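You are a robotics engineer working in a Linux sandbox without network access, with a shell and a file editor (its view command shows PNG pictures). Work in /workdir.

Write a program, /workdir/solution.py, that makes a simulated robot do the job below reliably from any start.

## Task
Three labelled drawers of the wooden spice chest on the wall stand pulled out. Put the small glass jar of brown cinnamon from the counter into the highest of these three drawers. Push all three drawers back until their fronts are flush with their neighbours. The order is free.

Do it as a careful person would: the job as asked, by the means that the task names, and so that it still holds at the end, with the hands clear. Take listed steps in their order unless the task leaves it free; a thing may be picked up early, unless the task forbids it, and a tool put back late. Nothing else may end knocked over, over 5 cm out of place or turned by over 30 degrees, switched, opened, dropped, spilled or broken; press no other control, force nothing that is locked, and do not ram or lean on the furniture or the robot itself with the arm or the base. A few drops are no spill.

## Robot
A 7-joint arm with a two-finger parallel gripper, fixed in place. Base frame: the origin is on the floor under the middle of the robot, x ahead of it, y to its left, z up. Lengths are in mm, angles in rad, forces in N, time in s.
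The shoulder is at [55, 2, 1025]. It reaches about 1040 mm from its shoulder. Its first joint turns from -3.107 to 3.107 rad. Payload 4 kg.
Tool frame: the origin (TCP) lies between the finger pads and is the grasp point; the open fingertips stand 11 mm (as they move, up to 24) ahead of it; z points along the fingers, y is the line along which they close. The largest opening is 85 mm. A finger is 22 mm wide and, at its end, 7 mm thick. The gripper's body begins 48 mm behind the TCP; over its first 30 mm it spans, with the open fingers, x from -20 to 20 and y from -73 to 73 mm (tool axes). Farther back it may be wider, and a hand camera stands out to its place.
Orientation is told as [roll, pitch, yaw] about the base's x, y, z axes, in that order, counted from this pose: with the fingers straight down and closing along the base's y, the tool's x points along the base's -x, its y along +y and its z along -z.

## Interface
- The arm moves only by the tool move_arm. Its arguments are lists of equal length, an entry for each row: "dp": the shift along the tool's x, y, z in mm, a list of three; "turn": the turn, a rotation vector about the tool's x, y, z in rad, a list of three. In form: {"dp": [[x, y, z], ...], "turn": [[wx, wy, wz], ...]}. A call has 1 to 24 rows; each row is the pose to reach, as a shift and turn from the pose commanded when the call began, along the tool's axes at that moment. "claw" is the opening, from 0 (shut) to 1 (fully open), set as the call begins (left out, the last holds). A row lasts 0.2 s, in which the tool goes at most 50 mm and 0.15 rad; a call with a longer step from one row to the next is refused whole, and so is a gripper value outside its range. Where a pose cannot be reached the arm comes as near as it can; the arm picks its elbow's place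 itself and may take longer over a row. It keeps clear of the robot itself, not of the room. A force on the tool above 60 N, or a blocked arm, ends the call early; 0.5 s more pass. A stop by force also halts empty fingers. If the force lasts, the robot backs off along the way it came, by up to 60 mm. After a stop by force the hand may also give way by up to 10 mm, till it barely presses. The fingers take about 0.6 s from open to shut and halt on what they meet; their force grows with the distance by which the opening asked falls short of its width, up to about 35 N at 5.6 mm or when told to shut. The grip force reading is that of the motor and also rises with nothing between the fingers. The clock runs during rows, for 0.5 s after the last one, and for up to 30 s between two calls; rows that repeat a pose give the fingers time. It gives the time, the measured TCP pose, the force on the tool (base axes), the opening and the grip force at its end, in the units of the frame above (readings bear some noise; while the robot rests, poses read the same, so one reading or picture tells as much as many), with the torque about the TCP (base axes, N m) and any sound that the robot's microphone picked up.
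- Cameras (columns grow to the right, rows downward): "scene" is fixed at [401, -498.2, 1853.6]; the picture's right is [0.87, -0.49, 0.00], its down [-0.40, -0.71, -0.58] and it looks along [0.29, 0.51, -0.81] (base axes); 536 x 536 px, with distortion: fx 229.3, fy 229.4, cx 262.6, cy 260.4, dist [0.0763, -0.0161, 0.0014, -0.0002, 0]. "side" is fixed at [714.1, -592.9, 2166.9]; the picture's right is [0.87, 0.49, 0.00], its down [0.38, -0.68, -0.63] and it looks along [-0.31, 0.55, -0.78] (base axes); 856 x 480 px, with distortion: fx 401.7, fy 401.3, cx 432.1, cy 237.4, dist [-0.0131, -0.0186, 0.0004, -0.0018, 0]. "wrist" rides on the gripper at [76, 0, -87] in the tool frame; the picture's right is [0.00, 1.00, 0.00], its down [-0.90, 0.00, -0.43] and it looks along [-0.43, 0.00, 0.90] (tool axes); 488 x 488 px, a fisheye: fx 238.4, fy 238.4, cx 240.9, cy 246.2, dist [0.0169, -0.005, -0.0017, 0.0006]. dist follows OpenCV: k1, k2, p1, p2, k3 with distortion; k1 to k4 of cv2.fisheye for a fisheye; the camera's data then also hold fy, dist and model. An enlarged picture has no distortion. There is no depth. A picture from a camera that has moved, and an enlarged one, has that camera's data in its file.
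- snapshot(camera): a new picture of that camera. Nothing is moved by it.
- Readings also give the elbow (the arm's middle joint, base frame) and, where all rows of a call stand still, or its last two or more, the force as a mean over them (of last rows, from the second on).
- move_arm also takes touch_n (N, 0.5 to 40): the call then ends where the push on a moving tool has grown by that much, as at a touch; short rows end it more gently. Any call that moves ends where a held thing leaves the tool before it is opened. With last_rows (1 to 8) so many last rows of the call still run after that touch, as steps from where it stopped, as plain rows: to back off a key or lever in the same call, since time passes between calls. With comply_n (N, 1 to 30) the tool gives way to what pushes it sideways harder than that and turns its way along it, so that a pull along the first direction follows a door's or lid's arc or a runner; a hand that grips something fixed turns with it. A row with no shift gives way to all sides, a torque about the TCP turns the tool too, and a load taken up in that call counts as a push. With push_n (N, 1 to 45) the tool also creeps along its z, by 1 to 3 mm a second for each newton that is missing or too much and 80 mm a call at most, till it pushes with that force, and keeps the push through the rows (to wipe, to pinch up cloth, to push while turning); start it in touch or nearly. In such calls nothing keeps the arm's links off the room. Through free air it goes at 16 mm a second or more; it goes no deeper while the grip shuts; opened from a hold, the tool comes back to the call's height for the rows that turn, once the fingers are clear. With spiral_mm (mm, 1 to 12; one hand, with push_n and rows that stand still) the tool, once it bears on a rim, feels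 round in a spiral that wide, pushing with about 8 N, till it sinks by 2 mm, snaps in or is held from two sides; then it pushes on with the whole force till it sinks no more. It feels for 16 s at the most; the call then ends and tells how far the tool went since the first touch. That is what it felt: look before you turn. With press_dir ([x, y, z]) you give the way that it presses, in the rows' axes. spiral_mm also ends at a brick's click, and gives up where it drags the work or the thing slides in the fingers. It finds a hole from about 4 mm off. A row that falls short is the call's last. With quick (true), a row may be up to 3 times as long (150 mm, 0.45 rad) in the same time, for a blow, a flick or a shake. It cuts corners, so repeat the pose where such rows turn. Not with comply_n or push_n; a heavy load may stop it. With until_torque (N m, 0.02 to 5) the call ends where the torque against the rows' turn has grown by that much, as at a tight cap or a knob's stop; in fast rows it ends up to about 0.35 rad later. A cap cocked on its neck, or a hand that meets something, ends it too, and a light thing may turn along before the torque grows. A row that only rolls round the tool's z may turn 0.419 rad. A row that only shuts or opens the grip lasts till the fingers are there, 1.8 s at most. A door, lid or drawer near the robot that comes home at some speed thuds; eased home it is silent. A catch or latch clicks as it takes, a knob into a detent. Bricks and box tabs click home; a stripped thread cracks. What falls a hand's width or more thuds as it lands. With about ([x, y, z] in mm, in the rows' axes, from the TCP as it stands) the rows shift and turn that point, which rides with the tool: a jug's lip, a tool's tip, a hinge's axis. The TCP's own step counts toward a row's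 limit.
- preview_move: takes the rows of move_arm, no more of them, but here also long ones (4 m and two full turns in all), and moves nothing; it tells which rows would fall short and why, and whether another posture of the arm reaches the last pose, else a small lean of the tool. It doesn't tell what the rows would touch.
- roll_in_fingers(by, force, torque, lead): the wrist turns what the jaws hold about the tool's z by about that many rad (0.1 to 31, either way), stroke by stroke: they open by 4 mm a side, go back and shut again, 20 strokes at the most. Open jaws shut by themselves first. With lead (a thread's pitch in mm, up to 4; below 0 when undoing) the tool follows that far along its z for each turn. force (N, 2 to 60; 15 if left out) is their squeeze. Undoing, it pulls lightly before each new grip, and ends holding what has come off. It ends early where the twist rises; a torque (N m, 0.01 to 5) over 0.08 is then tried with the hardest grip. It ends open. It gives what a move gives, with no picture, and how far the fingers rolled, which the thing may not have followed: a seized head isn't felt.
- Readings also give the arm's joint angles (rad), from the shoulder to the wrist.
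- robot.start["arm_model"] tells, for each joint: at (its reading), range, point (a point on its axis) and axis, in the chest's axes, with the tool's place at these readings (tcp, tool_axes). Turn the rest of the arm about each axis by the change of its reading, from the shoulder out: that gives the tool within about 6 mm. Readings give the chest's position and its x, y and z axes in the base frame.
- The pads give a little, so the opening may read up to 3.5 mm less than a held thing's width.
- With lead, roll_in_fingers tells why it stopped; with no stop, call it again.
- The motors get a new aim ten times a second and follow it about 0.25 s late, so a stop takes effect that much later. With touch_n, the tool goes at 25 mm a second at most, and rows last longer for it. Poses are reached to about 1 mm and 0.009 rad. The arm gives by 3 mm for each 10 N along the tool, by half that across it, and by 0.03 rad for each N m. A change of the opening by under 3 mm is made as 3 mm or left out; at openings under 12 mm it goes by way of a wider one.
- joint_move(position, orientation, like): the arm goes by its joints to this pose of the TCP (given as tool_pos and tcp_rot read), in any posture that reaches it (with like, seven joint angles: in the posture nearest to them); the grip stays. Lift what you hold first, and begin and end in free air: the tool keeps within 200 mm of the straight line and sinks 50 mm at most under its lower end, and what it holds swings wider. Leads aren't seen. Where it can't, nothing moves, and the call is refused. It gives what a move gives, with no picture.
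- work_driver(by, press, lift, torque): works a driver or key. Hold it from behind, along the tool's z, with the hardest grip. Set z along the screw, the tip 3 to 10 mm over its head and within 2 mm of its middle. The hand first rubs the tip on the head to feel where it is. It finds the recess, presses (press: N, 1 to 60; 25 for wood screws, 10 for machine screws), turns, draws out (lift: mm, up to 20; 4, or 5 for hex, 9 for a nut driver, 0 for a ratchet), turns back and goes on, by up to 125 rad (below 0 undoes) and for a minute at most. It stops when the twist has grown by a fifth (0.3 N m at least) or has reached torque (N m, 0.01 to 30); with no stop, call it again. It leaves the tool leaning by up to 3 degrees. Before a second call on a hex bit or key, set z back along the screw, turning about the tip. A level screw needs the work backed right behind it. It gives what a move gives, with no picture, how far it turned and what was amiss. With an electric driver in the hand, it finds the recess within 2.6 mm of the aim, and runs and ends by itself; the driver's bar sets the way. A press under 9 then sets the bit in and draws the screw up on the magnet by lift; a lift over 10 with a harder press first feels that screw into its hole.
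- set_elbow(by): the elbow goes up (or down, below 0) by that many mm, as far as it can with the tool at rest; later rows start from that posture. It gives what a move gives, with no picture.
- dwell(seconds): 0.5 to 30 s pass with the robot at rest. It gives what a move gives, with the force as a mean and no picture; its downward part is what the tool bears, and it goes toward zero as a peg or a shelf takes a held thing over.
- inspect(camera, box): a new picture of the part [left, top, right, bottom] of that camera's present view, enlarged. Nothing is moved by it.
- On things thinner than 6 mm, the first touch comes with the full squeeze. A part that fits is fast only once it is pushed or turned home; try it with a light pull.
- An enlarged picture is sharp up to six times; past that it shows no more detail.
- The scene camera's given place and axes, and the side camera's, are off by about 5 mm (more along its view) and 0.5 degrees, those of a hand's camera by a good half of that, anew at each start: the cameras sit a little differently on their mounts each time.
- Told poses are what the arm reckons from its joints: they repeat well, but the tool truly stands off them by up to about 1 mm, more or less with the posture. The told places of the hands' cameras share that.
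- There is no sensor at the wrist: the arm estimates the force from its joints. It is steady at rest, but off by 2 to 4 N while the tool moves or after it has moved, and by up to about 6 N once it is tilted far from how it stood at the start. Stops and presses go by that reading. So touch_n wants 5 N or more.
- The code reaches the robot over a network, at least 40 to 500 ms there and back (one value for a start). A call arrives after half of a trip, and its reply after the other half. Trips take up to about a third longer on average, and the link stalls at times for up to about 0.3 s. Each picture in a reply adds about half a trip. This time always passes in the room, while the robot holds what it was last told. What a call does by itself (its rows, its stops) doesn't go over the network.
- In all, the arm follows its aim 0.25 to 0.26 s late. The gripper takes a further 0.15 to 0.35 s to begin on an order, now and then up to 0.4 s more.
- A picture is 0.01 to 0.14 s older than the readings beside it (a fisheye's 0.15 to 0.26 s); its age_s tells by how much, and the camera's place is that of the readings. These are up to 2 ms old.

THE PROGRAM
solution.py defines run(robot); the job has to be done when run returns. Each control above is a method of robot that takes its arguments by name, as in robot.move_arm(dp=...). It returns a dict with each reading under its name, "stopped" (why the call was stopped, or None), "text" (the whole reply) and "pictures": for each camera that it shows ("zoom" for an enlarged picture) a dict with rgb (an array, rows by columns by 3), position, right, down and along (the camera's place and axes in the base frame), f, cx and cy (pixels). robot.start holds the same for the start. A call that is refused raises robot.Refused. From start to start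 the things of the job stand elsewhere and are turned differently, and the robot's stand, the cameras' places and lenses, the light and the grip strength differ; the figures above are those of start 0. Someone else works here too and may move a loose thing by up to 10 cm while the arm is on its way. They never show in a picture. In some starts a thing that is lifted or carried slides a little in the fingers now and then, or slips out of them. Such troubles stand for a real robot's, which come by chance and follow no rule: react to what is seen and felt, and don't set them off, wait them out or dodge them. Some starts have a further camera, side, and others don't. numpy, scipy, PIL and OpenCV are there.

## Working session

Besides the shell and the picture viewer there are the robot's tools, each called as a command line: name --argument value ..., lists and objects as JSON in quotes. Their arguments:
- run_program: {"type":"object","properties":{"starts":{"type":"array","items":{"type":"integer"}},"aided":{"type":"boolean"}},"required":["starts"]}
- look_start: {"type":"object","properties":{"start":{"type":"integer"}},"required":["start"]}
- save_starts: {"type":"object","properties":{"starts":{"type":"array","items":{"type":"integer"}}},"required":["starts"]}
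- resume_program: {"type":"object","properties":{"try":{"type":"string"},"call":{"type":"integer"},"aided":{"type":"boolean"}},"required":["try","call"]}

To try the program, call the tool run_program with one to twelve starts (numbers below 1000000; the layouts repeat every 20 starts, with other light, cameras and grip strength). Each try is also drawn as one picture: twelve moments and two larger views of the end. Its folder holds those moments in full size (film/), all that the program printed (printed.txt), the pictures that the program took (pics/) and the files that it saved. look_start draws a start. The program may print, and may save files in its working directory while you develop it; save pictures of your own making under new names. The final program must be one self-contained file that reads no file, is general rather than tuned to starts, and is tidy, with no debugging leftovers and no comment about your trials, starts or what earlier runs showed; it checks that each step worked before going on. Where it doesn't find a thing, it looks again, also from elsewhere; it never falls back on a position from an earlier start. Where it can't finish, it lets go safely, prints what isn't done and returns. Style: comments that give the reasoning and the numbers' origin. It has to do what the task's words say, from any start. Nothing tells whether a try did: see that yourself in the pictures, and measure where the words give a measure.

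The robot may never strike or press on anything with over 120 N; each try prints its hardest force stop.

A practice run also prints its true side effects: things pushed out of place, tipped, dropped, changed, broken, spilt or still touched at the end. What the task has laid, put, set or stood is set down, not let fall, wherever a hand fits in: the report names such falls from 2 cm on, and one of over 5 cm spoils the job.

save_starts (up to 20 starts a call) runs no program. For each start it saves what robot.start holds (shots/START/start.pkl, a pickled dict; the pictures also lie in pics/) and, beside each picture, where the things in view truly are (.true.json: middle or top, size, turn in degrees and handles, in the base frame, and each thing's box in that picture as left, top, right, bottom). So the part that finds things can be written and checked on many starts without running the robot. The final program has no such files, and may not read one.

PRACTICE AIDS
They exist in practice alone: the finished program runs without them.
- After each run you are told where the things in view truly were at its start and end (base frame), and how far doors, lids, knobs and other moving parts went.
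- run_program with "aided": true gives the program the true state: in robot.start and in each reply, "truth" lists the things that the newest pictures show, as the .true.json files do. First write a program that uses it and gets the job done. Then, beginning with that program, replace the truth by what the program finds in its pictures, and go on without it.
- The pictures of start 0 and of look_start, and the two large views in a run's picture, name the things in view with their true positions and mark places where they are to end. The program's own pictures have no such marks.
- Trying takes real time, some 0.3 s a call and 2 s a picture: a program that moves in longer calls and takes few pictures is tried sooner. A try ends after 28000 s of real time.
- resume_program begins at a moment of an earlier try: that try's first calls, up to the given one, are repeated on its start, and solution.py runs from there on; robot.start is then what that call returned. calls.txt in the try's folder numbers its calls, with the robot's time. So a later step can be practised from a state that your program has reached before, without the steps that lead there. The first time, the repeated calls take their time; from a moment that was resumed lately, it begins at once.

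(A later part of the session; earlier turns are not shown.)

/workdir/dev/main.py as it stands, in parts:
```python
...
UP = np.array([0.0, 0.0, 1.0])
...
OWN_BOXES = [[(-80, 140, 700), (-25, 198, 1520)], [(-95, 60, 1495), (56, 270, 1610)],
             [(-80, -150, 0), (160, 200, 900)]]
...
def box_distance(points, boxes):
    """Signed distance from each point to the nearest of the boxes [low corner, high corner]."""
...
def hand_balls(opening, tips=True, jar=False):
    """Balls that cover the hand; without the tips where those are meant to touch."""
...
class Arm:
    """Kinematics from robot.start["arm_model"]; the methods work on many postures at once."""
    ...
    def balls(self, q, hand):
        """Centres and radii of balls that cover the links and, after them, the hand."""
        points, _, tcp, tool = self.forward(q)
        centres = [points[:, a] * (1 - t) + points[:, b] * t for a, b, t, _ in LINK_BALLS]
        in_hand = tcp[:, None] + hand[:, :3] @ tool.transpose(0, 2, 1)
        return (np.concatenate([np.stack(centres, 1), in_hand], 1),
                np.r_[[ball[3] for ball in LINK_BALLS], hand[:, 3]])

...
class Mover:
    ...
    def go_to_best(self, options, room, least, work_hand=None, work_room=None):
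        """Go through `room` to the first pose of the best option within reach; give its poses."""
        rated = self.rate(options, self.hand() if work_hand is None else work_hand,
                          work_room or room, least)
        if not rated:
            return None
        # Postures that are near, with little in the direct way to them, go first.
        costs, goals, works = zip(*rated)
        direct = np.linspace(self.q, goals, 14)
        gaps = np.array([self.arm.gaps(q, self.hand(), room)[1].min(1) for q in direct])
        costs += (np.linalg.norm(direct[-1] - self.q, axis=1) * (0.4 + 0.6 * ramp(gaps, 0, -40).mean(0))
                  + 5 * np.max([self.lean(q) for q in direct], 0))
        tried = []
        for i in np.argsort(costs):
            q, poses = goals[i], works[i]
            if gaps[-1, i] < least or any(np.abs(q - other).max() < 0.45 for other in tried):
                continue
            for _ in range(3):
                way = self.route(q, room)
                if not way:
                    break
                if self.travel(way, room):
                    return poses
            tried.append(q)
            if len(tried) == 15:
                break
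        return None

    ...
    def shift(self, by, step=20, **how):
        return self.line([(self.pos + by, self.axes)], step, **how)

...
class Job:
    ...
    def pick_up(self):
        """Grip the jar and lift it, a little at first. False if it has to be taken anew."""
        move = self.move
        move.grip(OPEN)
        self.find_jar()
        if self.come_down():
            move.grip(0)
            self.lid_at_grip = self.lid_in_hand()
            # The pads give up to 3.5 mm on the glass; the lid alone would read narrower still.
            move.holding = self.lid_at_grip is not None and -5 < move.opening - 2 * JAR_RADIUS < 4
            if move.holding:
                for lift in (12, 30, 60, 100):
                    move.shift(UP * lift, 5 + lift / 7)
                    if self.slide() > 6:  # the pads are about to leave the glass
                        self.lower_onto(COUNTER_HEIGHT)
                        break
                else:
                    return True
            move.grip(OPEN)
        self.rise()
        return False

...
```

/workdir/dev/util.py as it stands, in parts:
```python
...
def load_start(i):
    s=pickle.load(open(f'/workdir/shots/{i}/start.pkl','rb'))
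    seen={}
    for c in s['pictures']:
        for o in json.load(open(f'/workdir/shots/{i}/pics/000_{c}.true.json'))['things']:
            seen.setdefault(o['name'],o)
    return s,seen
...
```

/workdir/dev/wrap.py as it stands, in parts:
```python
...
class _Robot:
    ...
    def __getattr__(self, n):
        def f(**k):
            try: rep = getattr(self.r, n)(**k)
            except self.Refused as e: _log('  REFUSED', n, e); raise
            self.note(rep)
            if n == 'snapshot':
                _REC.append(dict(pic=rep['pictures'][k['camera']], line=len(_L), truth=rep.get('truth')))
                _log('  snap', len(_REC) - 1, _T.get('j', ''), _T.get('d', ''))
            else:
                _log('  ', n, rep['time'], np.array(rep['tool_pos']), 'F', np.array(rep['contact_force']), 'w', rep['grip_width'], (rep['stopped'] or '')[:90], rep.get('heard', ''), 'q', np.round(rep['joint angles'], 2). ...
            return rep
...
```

run_program --starts '[0,2,3,4,5,8,11,29]' --aided true

```text
start 0: the program ran to its end; ended at 152 s after 94 calls; force stops 0; side effects: none; picture: runs/011_start0/film.png
truly, at the start (base frame, mm): cinnamon jar middle [449.0, -414.0, 909.0], turned 128.0 degrees; cinnamon drawer middle [450.0, 485.0, 1290.0], slid to 120.0 (shut 0.0, open 125.0); sugar drawer middle [690.0, 301.0, 1182.0], slid to 80.0 (shut 0.0, open 125.0); walnut drawer middle [570.0, 393.0, 1074.0], slid to 100.0 (shut 0.0, open 125.0); walnut middle [584.0, 386.0, 1062.0], turned -43.0 degrees
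truly, at the end (base frame, mm): cinnamon jar middle [555.0, 591.0, 1305.0], turned -135.0 degrees; cinnamon drawer middle [534.0, 570.0, 1290.0], slid to -0.0 (shut 0.0, open 125.0); sugar drawer middle [747.0, 358.0, 1182.0], slid to -0.0 (shut 0.0, open 125.0); walnut drawer middle [641.0, 464.0, 1074.0], slid to -0.0 (shut 0.0, open 125.0); mahlab drawer middle [747.0, 358.0, 1290.0], slid to 0.0 (shut 0.0, open 125.0); aniseed drawer middle [641.0, 464.0, 1290.0], slid to 0.0 (shut 0.0, open 125.0); sage drawer middle [641.0, 464.0, 1182.0], slid to 0.0 (shut 0.0, open 125.0); soap drawer middle [853.0, 252.0, 1290.0], slid to 0.0 (shut 0.0, open 125.0); sugar cube middle [753.0, 396.0, 1161.0], turned -25.0 degrees; sugar cube middle [735.0, 418.0, 1161.0], turned -28.0 degrees
truly, parts that move: cinnamon drawer slides from 0 (shut) to 125 (open) mm: 120 at the start, -0 to 120.1 on the way, -0 at the end; sugar drawer slides from 0 (shut) to 125 (open) mm: 80 at the start, -0 to 80 on the way, -0 at the end; walnut drawer slides from 0 (shut) to 125 (open) mm: 100 at the start, -0 to 100 on the way, -0 at the end; sage drawer slides from 0 (shut) to 125 (open) mm: 0 at the start, 0 to 0 on the way, 0 at the end; aniseed drawer slides from 0 (shut) to 125 (open) mm: 0 at the start, 0 to 0 on the way, 0 at the end; linden drawer slides from 0 (shut) to 125 (open) mm: 0 at the start, 0 to 0 on the way, 0 at the end; garlic drawer slides from 0 (shut) to 125 (open) mm: 0 at the start, 0 to 0 on the way, 0 at the end; mahlab drawer slides from 0 (shut) to 125 (open) mm: 0 at the start, 0 to 0 on the way, 0 at the end
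The jar stands in the highest drawer, and the three drawers are flush.

start 2: the program ran to its end; ended at 173 s after 102 calls; force stops 0; side effects: none; picture: runs/011_start2/film.png
truly, at the start (base frame, mm): cinnamon jar middle [483.0, -357.0, 909.0], turned 166.0 degrees; cinnamon drawer middle [308.0, 626.0, 1290.0], slid to 120.0 (shut 0.0, open 125.0); sugar drawer middle [549.0, 443.0, 1182.0], slid to 80.0 (shut 0.0, open 125.0); walnut drawer middle [428.0, 534.0, 1074.0], slid to 100.0 (shut 0.0, open 125.0); flour bowl middle [670.0, -175.0, 894.0], turned 135.0 degrees; chestnut middle [396.0, -339.0, 877.0], turned 135.0 degrees; dough mixer hook middle [870.0, 35.0, 970.0], turned to 0.0 degrees (shut 0.0, open 360.0); dough mixer head middle [923.0, -18.0, 1101.0], turned to -0.0 degrees (shut 0.0, open 55.0); mixer bowl middle [873.0, 32.0, 936.0], turned 135.0 degrees
truly, at the end (base frame, mm): cinnamon jar middle [409.0, 728.0, 1305.0], turned -101.0 degrees; cinnamon drawer middle [393.0, 711.0, 1290.0], slid to -0.0 (shut 0.0, open 125.0); sugar drawer middle [605.0, 499.0, 1182.0], slid to -0.0 (shut 0.0, open 125.0); walnut drawer middle [499.0, 605.0, 1074.0], slid to -0.0 (shut 0.0, open 125.0); sage drawer middle [499.0, 605.0, 1182.0], slid to 0.0 (shut 0.0, open 125.0); sugar cube middle [592.0, 517.0, 1161.0], turned -39.0 degrees; aniseed drawer middle [499.0, 605.0, 1290.0], slid to 0.0 (shut 0.0, open 125.0); mahlab drawer middle [605.0, 499.0, 1290.0], slid to 0.0 (shut 0.0, open 125.0); bay leaf drawer middle [605.0, 499.0, 1074.0], slid to 0.0 (shut 0.0, open 125.0); sugar cube middle [611.0, 538.0, 1161.0], turned -25.0 degrees; walnut middle [513.0, 599.0, 1062.0], turned -43.0 degrees; walnut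 middle [474.0, 638.0, 1062.0], turned -58.0 degrees; linden drawer middle [393.0, 711.0, 1182.0], slid to 0.0 (shut 0.0, open 125.0); tea drawer middle [711.0, 393.0, 1182.0], slid to -0.0 (shut 0.0, open 125.0); soap drawer middle [711.0, 393.0, 1290.0], slid to 0.0 (shut 0.0, open 125.0); olive oil soap middle [717.0, 428.0, 1279.0], turned -45.0 degrees
truly, parts that move: cinnamon drawer slides from 0 (shut) to 125 (open) mm: 120 at the start, -0 to 120.8 on the way, -0 at the end; sugar drawer slides from 0 (shut) to 125 (open) mm: 80 at the start, -0 to 80 on the way, -0 at the end; walnut drawer slides from 0 (shut) to 125 (open) mm: 100 at the start, -0 to 100 on the way, -0 at the end; dough mixer hook turns from 0 (shut) to 360 (open) degrees: 0 at the start, 0 to 0 on the way, 0 at the end; dough mixer head turns from 0 (shut) to 55 (open) degrees: -0 at the start, -0 to -0 on the way, -0 at the end; linden drawer slides from 0 (shut) to 125 (open) mm: 0 at the start, 0 to 0 on the way, 0 at the end; sage drawer slides from 0 (shut) to 125 (open) mm: 0 at the start, 0 to 0 on the way, 0 at the end; garlic drawer slides from 0 (shut) to 125 (open) mm: 0 at the start, 0 to 0 on the way, 0 at the end
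The jar stands in the highest drawer, and the three drawers are flush.

start 3: the program ran to its end; ended at 168 s after 89 calls; force stops 0; side effects: none; picture: runs/011_start3/film.png
truly, at the start (base frame, mm): cinnamon jar middle [21.0, -613.0, 909.0], turned -66.0 degrees; cinnamon drawer middle [461.0, 125.0, 1290.0], slid to 120.0 (shut 0.0, open 125.0); sugar drawer middle [501.0, -175.0, 1182.0], slid to 80.0 (shut 0.0, open 125.0); walnut drawer middle [481.0, -25.0, 1074.0], slid to 100.0 (shut 0.0, open 125.0); sugar cube middle [504.0, -153.0, 1161.0], turned -84.0 degrees; tea drawer middle [581.0, -325.0, 1182.0], slid to -0.0 (shut 0.0, open 125.0); clove drawer middle [581.0, -325.0, 1074.0], slid to 0.0 (shut 0.0, open 125.0); sugar cube middle [506.0, -122.0, 1161.0], turned -102.0 degrees; bay leaf drawer middle [581.0, -175.0, 1074.0], slid to 0.0 (shut 0.0, open 125.0); soap drawer middle [581.0, -325.0, 1290.0], slid to 0.0 (shut 0.0, open 125.0); mahlab drawer middle [581.0, -175.0, 1290.0], slid to 0.0 (shut 0.0, open 125.0); walnut middle [486.0, -40.0, 1062.0], turned -88.0 degrees; walnut middle [538.0, -39.0, 1062.0], turned -107.0 degrees; walnut middle [487.0, 16.0, 1062.0], turned -103.0 degrees; sage drawer middle [581.0, -25.0, 1182.0], slid to 0.0 (shut 0.0, open 125.0); walnut middle [537.0, 12.0, 1062.0], turned -99.0 degrees
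truly, at the end (base frame, mm): cinnamon jar middle [600.0, 125.0, 1305.0], turned 35.0 degrees; cinnamon drawer middle [581.0, 125.0, 1290.0], slid to -0.0 (shut 0.0, open 125.0); sugar drawer middle [581.0, -175.0, 1182.0], slid to -0.0 (shut 0.0, open 125.0); walnut drawer middle [581.0, -25.0, 1074.0], slid to -0.0 (shut 0.0, open 125.0); aniseed drawer middle [581.0, -25.0, 1290.0], slid to 0.0 (shut 0.0, open 125.0); mahlab drawer middle [581.0, -175.0, 1290.0], slid to 0.0 (shut 0.0, open 125.0); sage drawer middle [581.0, -25.0, 1182.0], slid to 0.0 (shut 0.0, open 125.0); sugar cube middle [586.0, -122.0, 1161.0], turned -102.0 degrees; sugar cube middle [584.0, -153.0, 1161.0], turned -84.0 degrees; soap drawer middle [581.0, -325.0, 1290.0], slid to 0.0 (shut 0.0, open 125.0)
truly, parts that move: cinnamon drawer slides from 0 (shut) to 125 (open) mm: 120 at the start, -0 to 120 on the way, -0 at the end; sugar drawer slides from 0 (shut) to 125 (open) mm: 80 at the start, -0 to 80 on the way, -0 at the end; walnut drawer slides from 0 (shut) to 125 (open) mm: 100 at the start, -0 to 100 on the way, -0 at the end; tea drawer slides from 0 (shut) to 125 (open) mm: -0 at the start, -0 to -0 on the way, -0 at the end; clove drawer slides from 0 (shut) to 125 (open) mm: 0 at the start, 0 to 0 on the way, 0 at the end; bay leaf drawer slides from 0 (shut) to 125 (open) mm: 0 at the start, 0 to 0 on the way, 0 at the end; soap drawer slides from 0 (shut) to 125 (open) mm: 0 at the start, 0 to 0 on the way, 0 at the end; mahlab drawer slides from 0 (shut) to 125 (open) mm: 0 at the start, 0 to 0 on the way, 0 at the end
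The jar stands in the highest drawer, and the three drawers are flush.

start 4: the program ran to its end; ended at 180 s after 124 calls; force stops 0; side effects: none; picture: runs/011_start4/film.png
truly, at the start (base frame, mm): cinnamon jar middle [32.0, -710.0, 909.0], turned 51.0 degrees; cinnamon drawer middle [511.0, 175.0, 1290.0], slid to 120.0 (shut 0.0, open 125.0); sugar drawer middle [551.0, -125.0, 1182.0], slid to 80.0 (shut 0.0, open 125.0); walnut drawer middle [531.0, 25.0, 1074.0], slid to 100.0 (shut 0.0, open 125.0); walnut middle [536.0, 10.0, 1062.0], turned -88.0 degrees; sugar cube middle [554.0, -103.0, 1161.0], turned -84.0 degrees; walnut middle [537.0, 66.0, 1062.0], turned -103.0 degrees; sugar cube middle [583.0, -102.0, 1161.0], turned -70.0 degrees; walnut middle [588.0, 11.0, 1062.0], turned -107.0 degrees; sage drawer middle [631.0, 25.0, 1182.0], slid to 0.0 (shut 0.0, open 125.0); bay leaf drawer middle [631.0, -125.0, 1074.0], slid to 0.0 (shut 0.0, open 125.0); aniseed drawer middle [631.0, 25.0, 1290.0], slid to 0.0 (shut 0.0, open 125.0); mahlab drawer middle [631.0, -125.0, 1290.0], slid to 0.0 (shut 0.0, open 125.0); linden drawer middle [631.0, 175.0, 1182.0], slid to 0.0 (shut 0.0, open 125.0); garlic drawer middle [631.0, 175.0, 1074.0], slid to 0.0 (shut 0.0, open 125.0); tea drawer middle [631.0, -275.0, 1182.0], slid to -0.0 (shut 0.0, open 125.0)
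truly, at the end (base frame, mm): cinnamon jar middle [657.0, 177.0, 1305.0], turned 152.0 degrees; cinnamon drawer middle [631.0, 175.0, 1290.0], slid to -0.0 (shut 0.0, open 125.0); sugar drawer middle [631.0, -125.0, 1182.0], slid to -0.0 (shut 0.0, open 125.0); walnut drawer middle [631.0, 25.0, 1074.0], slid to -0.0 (shut 0.0, open 125.0); mahlab drawer middle [631.0, -125.0, 1290.0], slid to 0.0 (shut 0.0, open 125.0); aniseed drawer middle [631.0, 25.0, 1290.0], slid to 0.0 (shut 0.0, open 125.0); sage drawer middle [631.0, 25.0, 1182.0], slid to 0.0 (shut 0.0, open 125.0); sugar cube middle [634.0, -103.0, 1161.0], turned -84.0 degrees; soap drawer middle [631.0, -275.0, 1290.0], slid to 0.0 (shut 0.0, open 125.0); sugar cube middle [663.0, -102.0, 1161.0], turned -70.0 degrees
truly, parts that move: cinnamon drawer slides from 0 (shut) to 125 (open) mm: 120 at the start, -0 to 120 on the way, -0 at the end; sugar drawer slides from 0 (shut) to 125 (open) mm: 80 at the start, -0 to 80 on the way, -0 at the end; walnut drawer slides from 0 (shut) to 125 (open) mm: 100 at the start, -0 to 100 on the way, -0 at the end; sage drawer slides from 0 (shut) to 125 (open) mm: 0 at the start, 0 to 0 on the way, 0 at the end; bay leaf drawer slides from 0 (shut) to 125 (open) mm: 0 at the start, 0 to 0 on the way, 0 at the end; aniseed drawer slides from 0 (shut) to 125 (open) mm: 0 at the start, 0 to 0 on the way, 0 at the end; mahlab drawer slides from 0 (shut) to 125 (open) mm: 0 at the start, 0 to 0 on the way, 0 at the end; linden drawer slides from 0 (shut) to 125 (open) mm: 0 at the start, 0 to 0 on the way, 0 at the end
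The jar stands in the highest drawer, and the three drawers are flush.

start 5: the program ran to its end; ended at 163 s after 91 calls; force stops 0; side effects: none; picture: runs/011_start5/film.png
truly, at the start (base frame, mm): cinnamon jar middle [203.0, -529.0, 909.0], turned 167.0 degrees; cinnamon drawer middle [461.0, 125.0, 1290.0], slid to 120.0 (shut 0.0, open 125.0); sugar drawer middle [501.0, -175.0, 1182.0], slid to 80.0 (shut 0.0, open 125.0); walnut drawer middle [481.0, -25.0, 1074.0], slid to 100.0 (shut 0.0, open 125.0); sugar cube middle [504.0, -153.0, 1161.0], turned -84.0 degrees; sugar cube middle [506.0, -122.0, 1161.0], turned -102.0 degrees; tea drawer middle [581.0, -325.0, 1182.0], slid to -0.0 (shut 0.0, open 125.0); clove drawer middle [581.0, -325.0, 1074.0], slid to 0.0 (shut 0.0, open 125.0); sugar cube middle [536.0, -124.0, 1161.0], turned -73.0 degrees; bay leaf drawer middle [581.0, -175.0, 1074.0], slid to 0.0 (shut 0.0, open 125.0); soap drawer middle [581.0, -325.0, 1290.0], slid to 0.0 (shut 0.0, open 125.0); walnut middle [486.0, -40.0, 1062.0], turned -88.0 degrees; mahlab drawer middle [581.0, -175.0, 1290.0], slid to 0.0 (shut 0.0, open 125.0); walnut middle [538.0, -39.0, 1062.0], turned -107.0 degrees; walnut middle [487.0, 16.0, 1062.0], turned -103.0 degrees; sage drawer middle [581.0, -25.0, 1182.0], slid to 0.0 (shut 0.0, open 125.0)
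truly, at the end (base frame, mm): cinnamon jar middle [604.0, 124.0, 1305.0], turned -137.0 degrees; cinnamon drawer middle [581.0, 125.0, 1290.0], slid to -0.0 (shut 0.0, open 125.0); sugar drawer middle [581.0, -175.0, 1182.0], slid to -0.0 (shut 0.0, open 125.0); walnut drawer middle [581.0, -25.0, 1074.0], slid to -0.0 (shut 0.0, open 125.0); mahlab drawer middle [581.0, -175.0, 1290.0], slid to 0.0 (shut 0.0, open 125.0); aniseed drawer middle [581.0, -25.0, 1290.0], slid to 0.0 (shut 0.0, open 125.0); sage drawer middle [581.0, -25.0, 1182.0], slid to 0.0 (shut 0.0, open 125.0); sugar cube middle [586.0, -122.0, 1161.0], turned -102.0 degrees; sugar cube middle [584.0, -153.0, 1161.0], turned -84.0 degrees; soap drawer middle [581.0, -325.0, 1290.0], slid to 0.0 (shut 0.0, open 125.0); sugar cube middle [616.0, -124.0, 1161.0], turned -73.0 degrees
truly, parts that move: cinnamon drawer slides from 0 (shut) to 125 (open) mm: 120 at the start, -0 to 120 on the way, -0 at the end; sugar drawer slides from 0 (shut) to 125 (open) mm: 80 at the start, -0 to 80 on the way, -0 at the end; walnut drawer slides from 0 (shut) to 125 (open) mm: 100 at the start, -0 to 100 on the way, -0 at the end; tea drawer slides from 0 (shut) to 125 (open) mm: -0 at the start, -0 to -0 on the way, -0 at the end; clove drawer slides from 0 (shut) to 125 (open) mm: 0 at the start, 0 to 0 on the way, 0 at the end; bay leaf drawer slides from 0 (shut) to 125 (open) mm: 0 at the start, 0 to 0 on the way, 0 at the end; soap drawer slides from 0 (shut) to 125 (open) mm: 0 at the start, 0 to 0 on the way, 0 at the end; mahlab drawer slides from 0 (shut) to 125 (open) mm: 0 at the start, 0 to 0 on the way, 0 at the end
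The jar stands in the highest drawer, and the three drawers are flush.

start 8: the program ran to its end; ended at 151 s after 85 calls; force stops 0; side effects: none; picture: runs/011_start8/film.png
truly, at the start (base frame, mm): cinnamon jar middle [-13.0, -566.0, 909.0], turned 160.0 degrees; cinnamon drawer middle [411.0, 75.0, 1290.0], slid to 120.0 (shut 0.0, open 125.0); sugar drawer middle [451.0, -225.0, 1182.0], slid to 80.0 (shut 0.0, open 125.0); walnut drawer middle [431.0, -75.0, 1074.0], slid to 100.0 (shut 0.0, open 125.0); linden drawer middle [531.0, 75.0, 1182.0], slid to 0.0 (shut 0.0, open 125.0); garlic drawer middle [531.0, 75.0, 1074.0], slid to 0.0 (shut 0.0, open 125.0); walnut middle [437.0, -34.0, 1062.0], turned -103.0 degrees; walnut middle [487.0, -38.0, 1062.0], turned -99.0 degrees; walnut middle [436.0, -90.0, 1062.0], turned -88.0 degrees; sage drawer middle [531.0, -75.0, 1182.0], slid to 0.0 (shut 0.0, open 125.0); walnut middle [488.0, -89.0, 1062.0], turned -107.0 degrees; aniseed drawer middle [531.0, -75.0, 1290.0], slid to 0.0 (shut 0.0, open 125.0); sugar cube middle [456.0, -172.0, 1161.0], turned -102.0 degrees
truly, at the end (base frame, mm): cinnamon jar middle [551.0, 74.0, 1305.0], turned -88.0 degrees; cinnamon drawer middle [531.0, 75.0, 1290.0], slid to -0.0 (shut 0.0, open 125.0); sugar drawer middle [531.0, -225.0, 1182.0], slid to -0.0 (shut 0.0, open 125.0); walnut drawer middle [531.0, -75.0, 1074.0], slid to -0.0 (shut 0.0, open 125.0); aniseed drawer middle [531.0, -75.0, 1290.0], slid to 0.0 (shut 0.0, open 125.0); mahlab drawer middle [531.0, -225.0, 1290.0], slid to 0.0 (shut 0.0, open 125.0); sage drawer middle [531.0, -75.0, 1182.0], slid to 0.0 (shut 0.0, open 125.0); sugar cube middle [536.0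, -172.0, 1161.0], turned -102.0 degrees; sugar cube middle [534.0, -203.0, 1161.0], turned -84.0 degrees; soap drawer middle [531.0, -375.0, 1290.0], slid to 0.0 (shut 0.0, open 125.0); sugar cube middle [563.0, -202.0, 1161.0], turned -70.0 degrees; sugar cube middle [566.0, -174.0, 1161.0], turned -73.0 degrees
truly, parts that move: cinnamon drawer slides from 0 (shut) to 125 (open) mm: 120 at the start, -0 to 120 on the way, -0 at the end; sugar drawer slides from 0 (shut) to 125 (open) mm: 80 at the start, -0 to 80 on the way, -0 at the end; walnut drawer slides from 0 (shut) to 125 (open) mm: 100 at the start, -0 to 100 on the way, -0 at the end; linden drawer slides from 0 (shut) to 125 (open) mm: 0 at the start, 0 to 0 on the way, 0 at the end; garlic drawer slides from 0 (shut) to 125 (open) mm: 0 at the start, 0 to 0 on the way, 0 at the end; sage drawer slides from 0 (shut) to 125 (open) mm: 0 at the start, 0 to 0 on the way, 0 at the end; aniseed drawer slides from 0 (shut) to 125 (open) mm: 0 at the start, 0 to 0 on the way, 0 at the end; mahlab drawer slides from 0 (shut) to 125 (open) mm: 0 at the start, 0 to 0 on the way, 0 at the end
The jar stands in the highest drawer, and the three drawers are flush.

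start 11: the program ran to its end; ended at 146 s after 86 calls; force stops 0; side effects: none; picture: runs/011_start11/film.png
truly, at the start (base frame, mm): cinnamon jar middle [26.0, -469.0, 909.0], turned 126.0 degrees; cinnamon drawer middle [711.0, 175.0, 1290.0], slid to 120.0 (shut 0.0, open 125.0); sugar drawer middle [751.0, -125.0, 1182.0], slid to 80.0 (shut 0.0, open 125.0); walnut drawer middle [731.0, 25.0, 1074.0], slid to 100.0 (shut 0.0, open 125.0); walnut middle [737.0, 66.0, 1062.0], turned -103.0 degrees; sugar cube middle [756.0, -72.0, 1161.0], turned -102.0 degrees; sugar cube middle [754.0, -103.0, 1161.0], turned -84.0 degrees; sugar cube middle [786.0, -74.0, 1161.0], turned -73.0 degrees; sugar cube middle [783.0, -102.0, 1161.0], turned -70.0 degrees; walnut middle [788.0, 11.0, 1062.0], turned -107.0 degrees; walnut middle [787.0, 62.0, 1062.0], turned -99.0 degrees
truly, at the end (base frame, mm): cinnamon jar middle [849.0, 175.0, 1305.0], turned -70.0 degrees; cinnamon drawer middle [831.0, 175.0, 1290.0], slid to -0.0 (shut 0.0, open 125.0); sugar drawer middle [831.0, -125.0, 1182.0], slid to -0.0 (shut 0.0, open 125.0); walnut drawer middle [831.0, 25.0, 1074.0], slid to -0.0 (shut 0.0, open 125.0); mahlab drawer middle [831.0, -125.0, 1290.0], slid to 0.0 (shut 0.0, open 125.0); aniseed drawer middle [831.0, 25.0, 1290.0], slid to 0.0 (shut 0.0, open 125.0); sage drawer middle [831.0, 25.0, 1182.0], slid to 0.0 (shut 0.0, open 125.0); sugar cube middle [836.0, -72.0, 1161.0], turned -102.0 degrees; sugar cube middle [834.0, -103.0, 1161.0], turned -84.0 degrees; sugar cube middle [863.0, -102.0, 1161.0], turned -70.0 degrees; sugar cube middle [866.0, -74.0, 1161.0], turned -73.0 degrees; bay leaf drawer middle [831.0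, -125.0, 1074.0], slid to 0.0 (shut 0.0, open 125.0); soap drawer middle [831.0, -275.0, 1290.0], slid to 0.0 (shut 0.0, open 125.0); tea drawer middle [831.0, -275.0, 1182.0], slid to -0.0 (shut 0.0, open 125.0); linden drawer middle [831.0, 175.0, 1182.0], slid to 0.0 (shut 0.0, open 125.0); olive oil soap middle [860.0, -254.0, 1279.0], turned -90.0 degrees
truly, parts that move: cinnamon drawer slides from 0 (shut) to 125 (open) mm: 120 at the start, -0 to 120 on the way, -0 at the end; sugar drawer slides from 0 (shut) to 125 (open) mm: 80 at the start, -0 to 80 on the way, -0 at the end; walnut drawer slides from 0 (shut) to 125 (open) mm: 100 at the start, -0 to 100 on the way, -0 at the end; linden drawer slides from 0 (shut) to 125 (open) mm: 0 at the start, 0 to 0 on the way, 0 at the end; garlic drawer slides from 0 (shut) to 125 (open) mm: 0 at the start, 0 to 0 on the way, 0 at the end; sage drawer slides from 0 (shut) to 125 (open) mm: 0 at the start, 0 to 0 on the way, 0 at the end; aniseed drawer slides from 0 (shut) to 125 (open) mm: 0 at the start, 0 to 0 on the way, 0 at the end; mahlab drawer slides from 0 (shut) to 125 (open) mm: 0 at the start, 0 to 0 on the way, 0 at the end
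The jar stands in the highest drawer, and the three drawers are flush.

start 29: the program ran to its end; ended at 165 s after 91 calls; force stops 0; side effects: none; picture: runs/011_start29/film.png
truly, at the start (base frame, mm): cinnamon jar middle [54.0, -680.0, 909.0], turned 162.0 degrees; cinnamon drawer middle [611.0, 175.0, 1290.0], slid to 120.0 (shut 0.0, open 125.0); sugar drawer middle [651.0, -125.0, 1182.0], slid to 80.0 (shut 0.0, open 125.0); walnut drawer middle [631.0, 25.0, 1074.0], slid to 100.0 (shut 0.0, open 125.0); walnut middle [636.0, 10.0, 1062.0], turned -88.0 degrees; walnut middle [637.0, 66.0, 1062.0], turned -103.0 degrees; sugar cube middle [683.0, -102.0, 1161.0], turned -70.0 degrees; walnut middle [688.0, 11.0, 1062.0], turned -107.0 degrees; walnut middle [687.0, 62.0, 1062.0], turned -99.0 degrees; sage drawer middle [731.0, 25.0, 1182.0], slid to 0.0 (shut 0.0, open 125.0); bay leaf drawer middle [731.0, -125.0, 1074.0], slid to 0.0 (shut 0.0, open 125.0); aniseed drawer middle [731.0, 25.0, 1290.0], slid to 0.0 (shut 0.0, open 125.0); mahlab drawer middle [731.0, -125.0, 1290.0], slid to 0.0 (shut 0.0, open 125.0); linden drawer middle [731.0, 175.0, 1182.0], slid to 0.0 (shut 0.0, open 125.0); garlic drawer middle [731.0, 175.0, 1074.0], slid to 0.0 (shut 0.0, open 125.0); tea drawer middle [731.0, -275.0, 1182.0], slid to -0.0 (shut 0.0, open 125.0)
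truly, at the end (base frame, mm): cinnamon jar middle [755.0, 174.0, 1305.0], turned -108.0 degrees; cinnamon drawer middle [731.0, 175.0, 1290.0], slid to -0.0 (shut 0.0, open 125.0); sugar drawer middle [731.0, -125.0, 1182.0], slid to -0.0 (shut 0.0, open 125.0); walnut drawer middle [731.0, 25.0, 1074.0], slid to -0.0 (shut 0.0, open 125.0); mahlab drawer middle [731.0, -125.0, 1290.0], slid to 0.0 (shut 0.0, open 125.0); aniseed drawer middle [731.0, 25.0, 1290.0], slid to 0.0 (shut 0.0, open 125.0); sage drawer middle [731.0, 25.0, 1182.0], slid to 0.0 (shut 0.0, open 125.0); sugar cube middle [763.0, -102.0, 1161.0], turned -70.0 degrees; bay leaf drawer middle [731.0, -125.0, 1074.0], slid to 0.0 (shut 0.0, open 125.0); soap drawer middle [731.0, -275.0, 1290.0], slid to 0.0 (shut 0.0, open 125.0); walnut middle [736.0, 10.0, 1062.0], turned -88.0 degrees; tea drawer middle [731.0, -275.0, 1182.0], slid to -0.0 (shut 0.0, open 125.0); linden drawer middle [731.0, 175.0, 1182.0], slid to 0.0 (shut 0.0, open 125.0); olive oil soap middle [760.0, -254.0, 1279.0], turned -90.0 degrees; walnut middle [737.0, 66.0, 1062.0], turned -103.0 degrees
truly, parts that move: cinnamon drawer slides from 0 (shut) to 125 (open) mm: 120 at the start, -0 to 120 on the way, -0 at the end; sugar drawer slides from 0 (shut) to 125 (open) mm: 80 at the start, -0 to 80 on the way, -0 at the end; walnut drawer slides from 0 (shut) to 125 (open) mm: 100 at the start, -0 to 100 on the way, -0 at the end; sage drawer slides from 0 (shut) to 125 (open) mm: 0 at the start, 0 to 0 on the way, 0 at the end; bay leaf drawer slides from 0 (shut) to 125 (open) mm: 0 at the start, 0 to 0 on the way, 0 at the end; aniseed drawer slides from 0 (shut) to 125 (open) mm: 0 at the start, 0 to 0 on the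 way, 0 at the end; mahlab drawer slides from 0 (shut) to 125 (open) mm: 0 at the start, 0 to 0 on the way, 0 at the end; linden drawer slides from 0 (shut) to 125 (open) mm: 0 at the start, 0 to 0 on the way, 0 at the end
The jar stands in the highest drawer, and the three drawers are flush.
```

```bash
cd /workdir && cat > dev/summ.py <<'E'
import sys,re,glob
import numpy as np
for d in sorted(glob.glob(f'/workdir/runs/{sys.argv[1]}_start*'),key=lambda s:int(s.split('start')[-1])):
    try: L=open(d+'/log.txt').read().split('\n')
    except OSError: continue
    looks=[l for l in L if l.startswith('add_look')]
    err=lambda l:(re.search(r'ERR (\[.*?\])',l) or [0,''])[1]
    lid=[l.split()[1][:4] for l in L if l.startswith('lid_in_hand')]
    sj=[l for l in L if l.startswith('see_jar')]
    print(d.split('/')[-1],'coarse',err([l for l in L if l.startswith('locate')][0]),'final',err(looks[-1]) if looks else '',re.search(r'out (\{.*?\})',looks[-1])[1] if looks else '',
          'ref',sum('REFUSED' in l for l in L),'off',sum('OFF' in l for l in L),'noroute',sum(l.startswith('route (None') for l in L),'see',len(sj),'none',sum('None' in l for l in sj),
          'down',[l.split()[1][0] for l in L if l.startswith('come_down')],'push',sum(l.startswith('push') for l in L),'thud',sum('thud' in l for l in L))
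    print('     lid',' '.join(lid))
E
python3 dev/summ.py 011; grep -h -E "OFF|REFUSED" runs/011_start*/log.txt | cut -c1-260
```

```text
011_start0 coarse [-5.6  3.4  0. ] final [-2.   0.1 -0.3] {(1, 2): 1.1, (2, 1): 1.0, (0, 0): 0.8} ref 0 off 0 noroute 0 see 6 none 0 down ['T'] push 3 thud 1
     lid 19.4 19.1 19.1 19.9 19.6 18.3 15.7 8.39
011_start2 coarse [5.1 5.9 0. ] final [-1.9  0.5 -0.2] {(0, 0): -0.9, (1, 2): -0.1, (2, 1): 1.0} ref 1 off 1 noroute 1 see 6 none 0 down ['T'] push 3 thud 1
     lid 17.7 17.6 16.8 16.5 16.5 17.5 19.4 20.3
011_start3 coarse [-4.  -0.5  0. ] final [-0.6  0.7 -1.1] {(0, 0): -0.2, (1, 2): -0.3, (2, 1): -0.5} ref 0 off 1 noroute 0 see 6 none 0 down ['T'] push 3 thud 1
     lid 17.4 16.8 17.0 16.9 17.5 19.2 21.5 22.1
011_start4 coarse [-2.   7.5  0. ] final [ 2.6 -1.1  0.1] {(0, 0): 0.1, (2, 1): 1.0, (1, 2): 0.4} ref 0 off 0 noroute 0 see 12 none 0 down ['T', 'T'] push 3 thud 1
     lid 19.8 19.7 -19. -20. -19. 20.5 17.6 17.1 16.7 14.9 11.9 13.0 12.4
011_start5 coarse [2.2 8.6 0. ] final [-1.3 -2.4  0.1] {(0, 0): 0.7, (1, 2): 0.3, (2, 1): 0.5} ref 0 off 1 noroute 0 see 6 none 0 down ['T'] push 3 thud 1
     lid 17.9 18.0 17.9 17.7 16.8 16.2 16.4 16.5 16.8 17.2
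011_start8 coarse [-11.1   1.    0. ] final [ 0.5 -0.3  0.5] {(0, 0): -0.0, (1, 2): -0.0, (2, 1): -0.0} ref 0 off 1 noroute 0 see 6 none 0 down ['T'] push 3 thud 1
     lid 18.6 18.2 18.9 18.5 18.1 20.1 20.0 20.7
011_start11 coarse [-1.   3.1  0. ] final [-0.5 -1.7  2.3] {(0, 0): 0.3, (1, 2): 0.2, (2, 1): -0.3} ref 0 off 0 noroute 0 see 6 none 0 down ['T'] push 3 thud 1
     lid 19.9 19.6 19.6 19.2 19.2 21.4 21.7 22.2
011_start29 coarse [ 4.  -4.5  0. ] final [ 0.7 -1.4 -0.3] {(1, 2): 0.7, (2, 1): -0.1, (0, 0): 0.3} ref 0 off 0 noroute 0 see 6 none 0 down ['T'] push 3 thud 1
     lid 18.3 18.2 17.4 19.2 17.8 15.8 16.4 15.7
  REFUSED joint_move it found no way there; nothing moved
   joint_move 13.6 [ -48.6  437.3 1485.8] F [0.7 0.1 0.7] w 0.0   q [0.09, -0.8, -1.24, 1.22, 0.52, 1.03, -2.0] ('OFF', [0.05, -0.88, -1.1, 1.21, 0.31, 0.99, -1.87])
   joint_move 136.4 [ 359.8   57.9 1473.5] F [ 0.3  0.3 -0.1] w 0.0   q [0.84, -0.61, 0.17, 1.44, 0.39, 1.12, -0.67] ('OFF', [1.28, -0.65, 0.13, 1.44, 0.82, 1.32, -0.98])
   joint_move 131.0 [ 347.3   -7.5 1456.8] F [-0.8  0.3 -2.5] w 0.0   q [-0.31, -0.6, 0.14, 1.53, -0.55, 1.13, 0.25] ('OFF', [1.06, -0.7, 0.07, 1.53, 0.87, 1.32, -0.89])
   joint_move 9.6 [ 248.4 -206.4 1468.3] F [ 5.4 -2.2 -0.3] w 0.0   q [-0.09, -0.19, 1.54, 1.3, -1.31, 2.04, 2.42] ('OFF', [0.34, -0.71, 0.98, 1.29, -0.55, 1.45, 1.99])
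```

```bash
cd /workdir && grep -n -A32 -m1 "^come_down" runs/011_start4/log.txt | cut -c1-190; echo; grep -A22 "^pick_up" runs/011_start0/log.txt | cut -c1-190; echo; grep -B4 -A8 OFF runs/011_start5/log.txt | cut -c1-220
```

```text
94:come_down True [0.3]
95-   move_arm 87.8 [  30.8 -711.3  933.4] F [ 0.8 -0.1  2.2] w 47.3   q [-1.61, 0.65, 0.0, 1.64, -0.01, 0.07, 0.01] 
96-  snap 14 ([32.0, -710.0, 909.0], 0) 120.0
97-lid_in_hand 19.84815149606062 [0.0]
98-   move_arm 89.0 [  31.  -711.6  944.7] F [-0.5  0.  -0.6] w 47.3   q [-1.61, 0.64, 0.01, 1.62, -0.01, 0.1, 0.01] 
99-  snap 15 ([32.0, -710.0, 920.0], 0) 120.0
100-lid_in_hand 19.772664743165684 [0.0]
101-   move_arm 91.2 [  31.1 -711.3  975.6] F [-0.1 -0.6 -0.4] w 41.5   q [-1.61, 0.59, 0.0, 1.58, -0.02, 0.18, 0.02] 
102-  snap 16 ([32.0, -719.0, 913.0], 1) 120.0
103-lid_in_hand -19.297907813768308 [0.0]
104-  snap 17 ([32.0, -719.0, 913.0], 1) 120.0
105-lid_in_hand -20.064906534066818 [0.0]
106-   move_arm 93.4 [  31.5 -711.7  971.8] F [ 0.1 -0.7  2.1] w 41.5 stopped in row 6: the force on the tool changed by as much as was asked; the commanded pos  q [-1.61, 0.6, 0.01, 1.59, -
107-  snap 18 ([33.0, -719.0, 909.0], 1) 120.0
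108-lid_in_hand -19.70687037596834 [0.0]
109-lower_onto True [0.1]
110-   move_arm 94.9 [  31.5 -711.7  971.8] F [ 0.2 -0.5  1.7] w 76.0   q [-1.61, 0.6, 0.01, 1.59, -0.02, 0.17, 0.02] 
111-   move_arm 97.2 [  30.4 -711.1 1133.7] F [-0.1 -0.6  1.2] w 76.0   q [-1.6, 0.45, 0.03, 1.29, -0.02, 0.62, 0.02] 
112-pick_up False [1.2]
113-   move_arm 98.0 [  30.5 -711.3 1132.7] F [-0.4 -0.4  1.2] w 76.0   q [-1.6, 0.45, 0.03, 1.29, -0.02, 0.62, 0.02] 
114-route (1, 0.0) [0.0]
115-   joint_move 98.9 [  31.7 -710.7 1132.7] F [-0.8 -0.6  1.1] w 76.0   q [-1.59, 0.45, 0.03, 1.29, -0.02, 0.62, 0.02] 
116-travel True [0.0]
117-go_to_best (array([-0. , -0.7, -0.7]), 80) [0.1]
118-  snap 19 ([33.0, -719.0, 909.0], 0) 120.0
119-see_jar [  32.1 -721.4  951. ] [0.0]
120-   move_arm 99.8 [  31.7 -721.6 1132.2] F [0.5 0.5 1.9] w 76.0   q [-1.59, 0.48, 0.03, 1.25, -0.02, 0.64, 0.02] 
121-   move_arm 101.2 [  32.2 -722.1 1053.3] F [-0.2 -0.3  1.8] w 76.0   q [-1.59, 0.52, 0.03, 1.42, -0.04, 0.4, 0.03] 
122-  snap 20 ([33.0, -719.0, 909.0], 0) 120.0
123-see_jar [  32.4 -720.7  951. ] [0.1]
124-   move_arm 102.4 [  32.6 -720.3 1018.3] F [0.6 0.1 1.3] w 76.0   q [-1.59, 0.56, 0.03, 1.49, -0.04, 0.31, 0.03] 
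125-  snap 21 ([33.0, -719.0, 909.0], 0) 120.0
126-see_jar [  31.9 -720.5  951. ] [0.1]

pick_up True [0.8]
route (3, 2.1) [0.7]
   joint_move 105.0 [ 553.3 -188.6 1376. ] F [ 2.8 -2.3 -4.2] w 48.4   q [-1.26, 0.21, -1.35, 1.03, 0.58, 1.3, -0.32] 
   joint_move 107.0 [ 521.9 -250.2 1492. ] F [ 1.9 -1.4 -2.8] w 48.1   q [-1.13, 0.34, -1.43, 0.51, 0.73, 1.57, -0.24] 
   joint_move 109.2 [ 570.5  108.3 1475.5] F [ 1.9 -0.8 -1.9] w 48.1   q [-0.57, 0.26, -1.4, 0.71, 0.66, 1.44, -0.33] 
   joint_move 111.4 [ 377.7  412.8 1447.3] F [ 2.3  0.4 -1.2] w 47.3   q [-0.01, 0.21, -1.48, 0.9, 0.7, 1.34, -0.43] 
travel True [0.0]
go_to_best (array([ 0.6,  0.6, -0.6]), 13) [1.3]
  snap 19 ([382.0, 417.0, 1419.0], 16) 120.0
lid_in_hand 18.316322727828673 [0.0]
   move_arm 114.1 [ 446.2  481.1 1440.4] F [ 0.5 -0.2  0. ] w 47.3   q [0.5, 0.43, -1.21, 0.62, 0.95, 1.41, -0.39] 
   move_arm 118.7 [ 463.3  498.3 1352. ] F [ 1.8  0.  -1.6] w 47.3   q [0.52, 0.52, -1.19, 0.68, 0.95, 1.45, -0.42] 
  snap 20 ([464.0, 499.0, 1318.0], 10) 120.0
lid_in_hand 15.748961807910513 [0.0]
   move_arm 121.0 [ 463.1  497.6 1343.9] F [1.6 0.  2.3] w 47.3 stopped in row 8: the force on the tool changed by as much as was asked; the commanded pos  q [0.47, 0.51, -1.2, 0.75, 0.93, 1
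  snap 21 ([464.0, 499.0, 1309.0], 11) 120.0
lid_in_hand 8.392850032537082 [0.0]
lower_onto True [0.1]
   move_arm 122.3 [ 463.1  497.7 1344. ] F [ 1.6 -0.1  1.3] w 68.1   q [0.48, 0.52, -1.19, 0.73, 0.93, 1.42, -0.44] 
   move_arm 125.4 [ 390.5  425.4 1406.1] F [2.8 0.6 2.1] w 68.1   q [0.34, 0.32, -1.26, 0.76, 0.77, 1.54, -0.41] 
  snap 22 ([470.0, 506.0, 1305.0], 0) 120.1
stand_in None [1.4]
   move_arm 127.1 [ 390.2  425.5 1406.1] F [2.8 0.7 2.1] w 0.0   q [0.34, 0.32, -1.26, 0.76, 0.77, 1.54, -0.41] 

  snap 23 ([484.0, 124.0, 1305.0], 0) 120.0
stand_in None [1.0]
   move_arm 125.6 [ 376.3  116.6 1398. ] F [ 1.3  0.6 -2.4] w 0.0   q [1.28, -0.31, 0.24, 1.22, 0.67, 1.64, -0.66] 
route (3, 1.3) [0.3]
   joint_move 131.0 [ 347.3   -7.5 1456.8] F [-0.8  0.3 -2.5] w 0.0   q [-0.31, -0.6, 0.14, 1.53, -0.55, 1.13, 0.25] ('OFF', [1.06, -0.7, 0.07, 1.53, 0.87, 1.32, -0.89])
travel False [0.0]
route (3, 2.4) [0.4]
   joint_move 133.6 [ 338.1    2.3 1314.2] F [-1.4 -0.1 -0.6] w 0.0   q [0.04, -0.64, 0.13, 1.76, -0.15, 1.1, -0.08] 
   joint_move 135.7 [ 322.8   -2.6 1208.6] F [-0.1  1.9 -0.8] w 0.0   q [0.39, -0.68, 0.12, 1.99, 0.25, 1.08, -0.42] 
   joint_move 137.9 [ 298.8   84.5 1274.7] F [ 0.8  0.3 -1.4] w 0.0   q [0.78, -0.77, -0.14, 2.02, 0.62, 1.07, -0.85] 
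   joint_move 139.5 [ 308.4  122.8 1293.3] F [-0.3  0.1 -1.7] w 0.0   q [0.93, -0.74, -0.2, 2.09, 0.85, 1.0, -1.05] 
travel True [0.0]
go_to_best (array([ 0.9,  0.2, -0.3]), 38) [0.9]
```

```bash
cd /workdir/dev && cat > t_off.py <<'E'
from util import *
import re,sys
exec(open('main.py').read())
np.set_printoptions(precision=2,suppress=True,linewidth=200)
rows=[]
for d in sorted(glob.glob('/workdir/runs/01[0-9]_start*')+glob.glob('/workdir/runs/0[2-9]?_start*')):
    n=int(d.split('start')[-1]); s,_=load_start(n%20); arm=Arm(s)
    try: L=open(d+'/log.txt').read().split('\n')
    except OSError: continue
    for l in L:
        if l.startswith('   joint_move'):
            qs=[np.array(eval(x)) for x in re.findall(r'(?:q |OFF\', )(\[.*?\])',l)]
            q=qs[-1]; w=float(re.search(r' w ([\d.]+)',l)[1])
            c,r=arm.balls(q,hand_balls(w))
            g=np.array([(box_distance(c,[b])-r)[0] for b in OWN_BOXES])
            # hand against upper arm
            cc=c[0]; self_gap=(np.linalg.norm(cc[:7,None]-cc[None,18:],axis=-1)-r[:7,None]-r[None,18:]).min()
            rows.append((g.min(),len(qs)>1,d[-10:],np.unravel_index(g.argmin(),g.shape),cc[g.min(0).argmin()].round(),round(self_gap),q))
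rows.sort(key=lambda r:r[0])
for k,r in enumerate(rows):
    if k<25 or r[1]: print(round(r[0]),'OFF' if r[1] else '   ',r[2],*map(int,r[3]),*r[4:])
print(len(rows))
E
python3 t_off.py
```

```text
4     11_start29 1 6 [  82.   30. 1444.] 134 [-2.49 -0.07 -1.48  1.66  0.08  1.71 -2.22]
5     011_start5 1 6 [  11.   21. 1442.] 205 [-0.52 -0.13  0.29  1.53 -0.05  1.54 -1.56]
6     011_start0 1 6 [  91.   39. 1443.] 123 [-2.46 -0.1  -1.38  1.66 -0.1   1.76 -2.24]
10 OFF 011_start2 1 27 [-126.  286. 1483.] 307 [ 0.05 -0.88 -1.1   1.21  0.31  0.99 -1.87]
10     011_start4 1 6 [  99.   52. 1440.] 269 [-2.31 -0.15 -0.27  1.86 -0.33  0.83  0.44]
11     011_start4 1 6 [  99.   67. 1438.] 135 [-2.23 -0.17 -1.31  1.7  -0.22  1.7  -1.69]
13     011_start2 1 6 [ 103.   57. 1439.] 250 [ 1.02  0.18 -0.63  2.14 -1.4  -1.07  0.61]
16     011_start5 1 7 [ -51.   19. 1433.] 210 [-0.34 -0.37  0.33  1.57 -0.05  1.52 -0.92]
17     011_start2 1 8 [  26.   57. 1420.] 260 [ 0.05 -0.2  -0.87  1.88 -0.04  0.82  0.2 ]
17     011_start4 1 7 [  66.   18. 1434.] 183 [-0.24 -0.07 -0.62  1.86  0.6   1.39 -0.7 ]
18     011_start2 1 11 [ 130.  276. 1477.] 236 [ 0.55  0.39 -1.44  1.23 -1.65 -1.63  1.93]
18     011_start2 0 11 [  51.  150. 1319.] 265 [ 0.84 -0.09 -0.67  2.23 -1.23 -0.71  0.48]
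18     011_start0 1 13 [ 132.  205. 1512.] 289 [-0.25  0.5  -2.29  1.52  1.35  1.22 -1.22]
19     010_start1 1 6 [ -14.    4. 1439.] 252 [-0.18 -0.19  1.16  1.82 -0.32  1.03  0.53]
20     011_start4 1 6 [  30.   -2. 1445.] 125 [-2.67  0.08 -1.6   1.72 -0.08  1.7  -1.  ]
20     011_start5 1 13 [  33.   30. 1423.] 204 [ 0.78 -0.77 -0.14  2.02  0.62  1.07 -0.85]
22     011_start3 1 13 [  31.   -3. 1445.] 215 [ 1.07 -0.8  -0.08  1.95  0.84  1.23 -0.97]
22     011_start3 1 13 [  42.  -20. 1486.] 246 [ 0.88 -0.78 -0.    1.81  0.67  1.16 -0.89]
24     011_start4 1 6 [ 117.   62. 1437.] 157 [-2.4  -0.19 -0.84  2.17 -0.93  1.43  1.83]
24     010_start1 1 6 [  15.   -6. 1443.] 285 [-0.15 -0.12  1.77  1.54 -0.28  1.14  0.69]
25     010_start1 1 6 [ -97.   39. 1413.] 124 [-0.28 -0.4   0.31  1.83  0.03  1.56 -1.77]
25     011_start3 1 8 [ 105.   -7. 1507.] 234 [ 1.41 -0.12  0.65  0.86  0.49  1.66 -0.39]
27     011_start2 1 11 [  17.  -24. 1616.] 264 [ 0.29 -0.37  0.06  0.85  0.02  1.21 -2.53]
27     011_start5 1 8 [ 103.  -11. 1507.] 234 [ 1.38 -0.13  0.62  0.87  0.49  1.66 -0.38]
28     011_start2 1 10 [ -66.  -26. 1610.] 297 [ 0.19 -0.18 -2.26  0.12  0.43  1.16 -0.68]
46 OFF 011_start5 1 13 [  59.  -44. 1559.] 269 [ 1.06 -0.7   0.07  1.53  0.87  1.32 -0.89]
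49 OFF 011_start3 1 13 [  88.  -42. 1580.] 274 [ 1.28 -0.65  0.13  1.44  0.82  1.32 -0.98]
118 OFF 011_start8 0 0 [ -27.  -38. 1138.] 242 [ 0.34 -0.71  0.98  1.29 -0.55  1.45  1.99]
295
```

```bash
cd /workdir/dev && python3 - <<'E'
s=open('main.py').read()
s=s.replace('"""Grip the jar and lift it, a little at first. False if it has to be taken anew."""','"""Grip the jar and lift it over the clutter, watching it. False if it has to be taken anew."""')
s=s.replace('''                for lift in (12, 30, 60, 100):
                    move.shift(UP * lift, 5 + lift / 7)
''','''                for _ in range(3):
                    move.shift(UP * 67, 12)
''')
open('main.py','w').write(s)
s=open('wrap.py').read()
s=s.replace("""('OFF', np.round(k['like'], 2).tolist()) if 'like' in k and np.abs(np.array(k['like']) - rep['joint angles']).max() > 0.2 else '')""","""('OFF' if np.abs(np.array(k['like']) - rep['joint angles']).max() > 0.2 else 'like', np.round(k['like'], 2).tolist()) if 'like' in k else '')""")
open('wrap.py','w').write(s)
E
cd ..; cat dev/main.py dev/wrap.py > solution.py; python3 -c "import solution"
```

```text
(no output)
```

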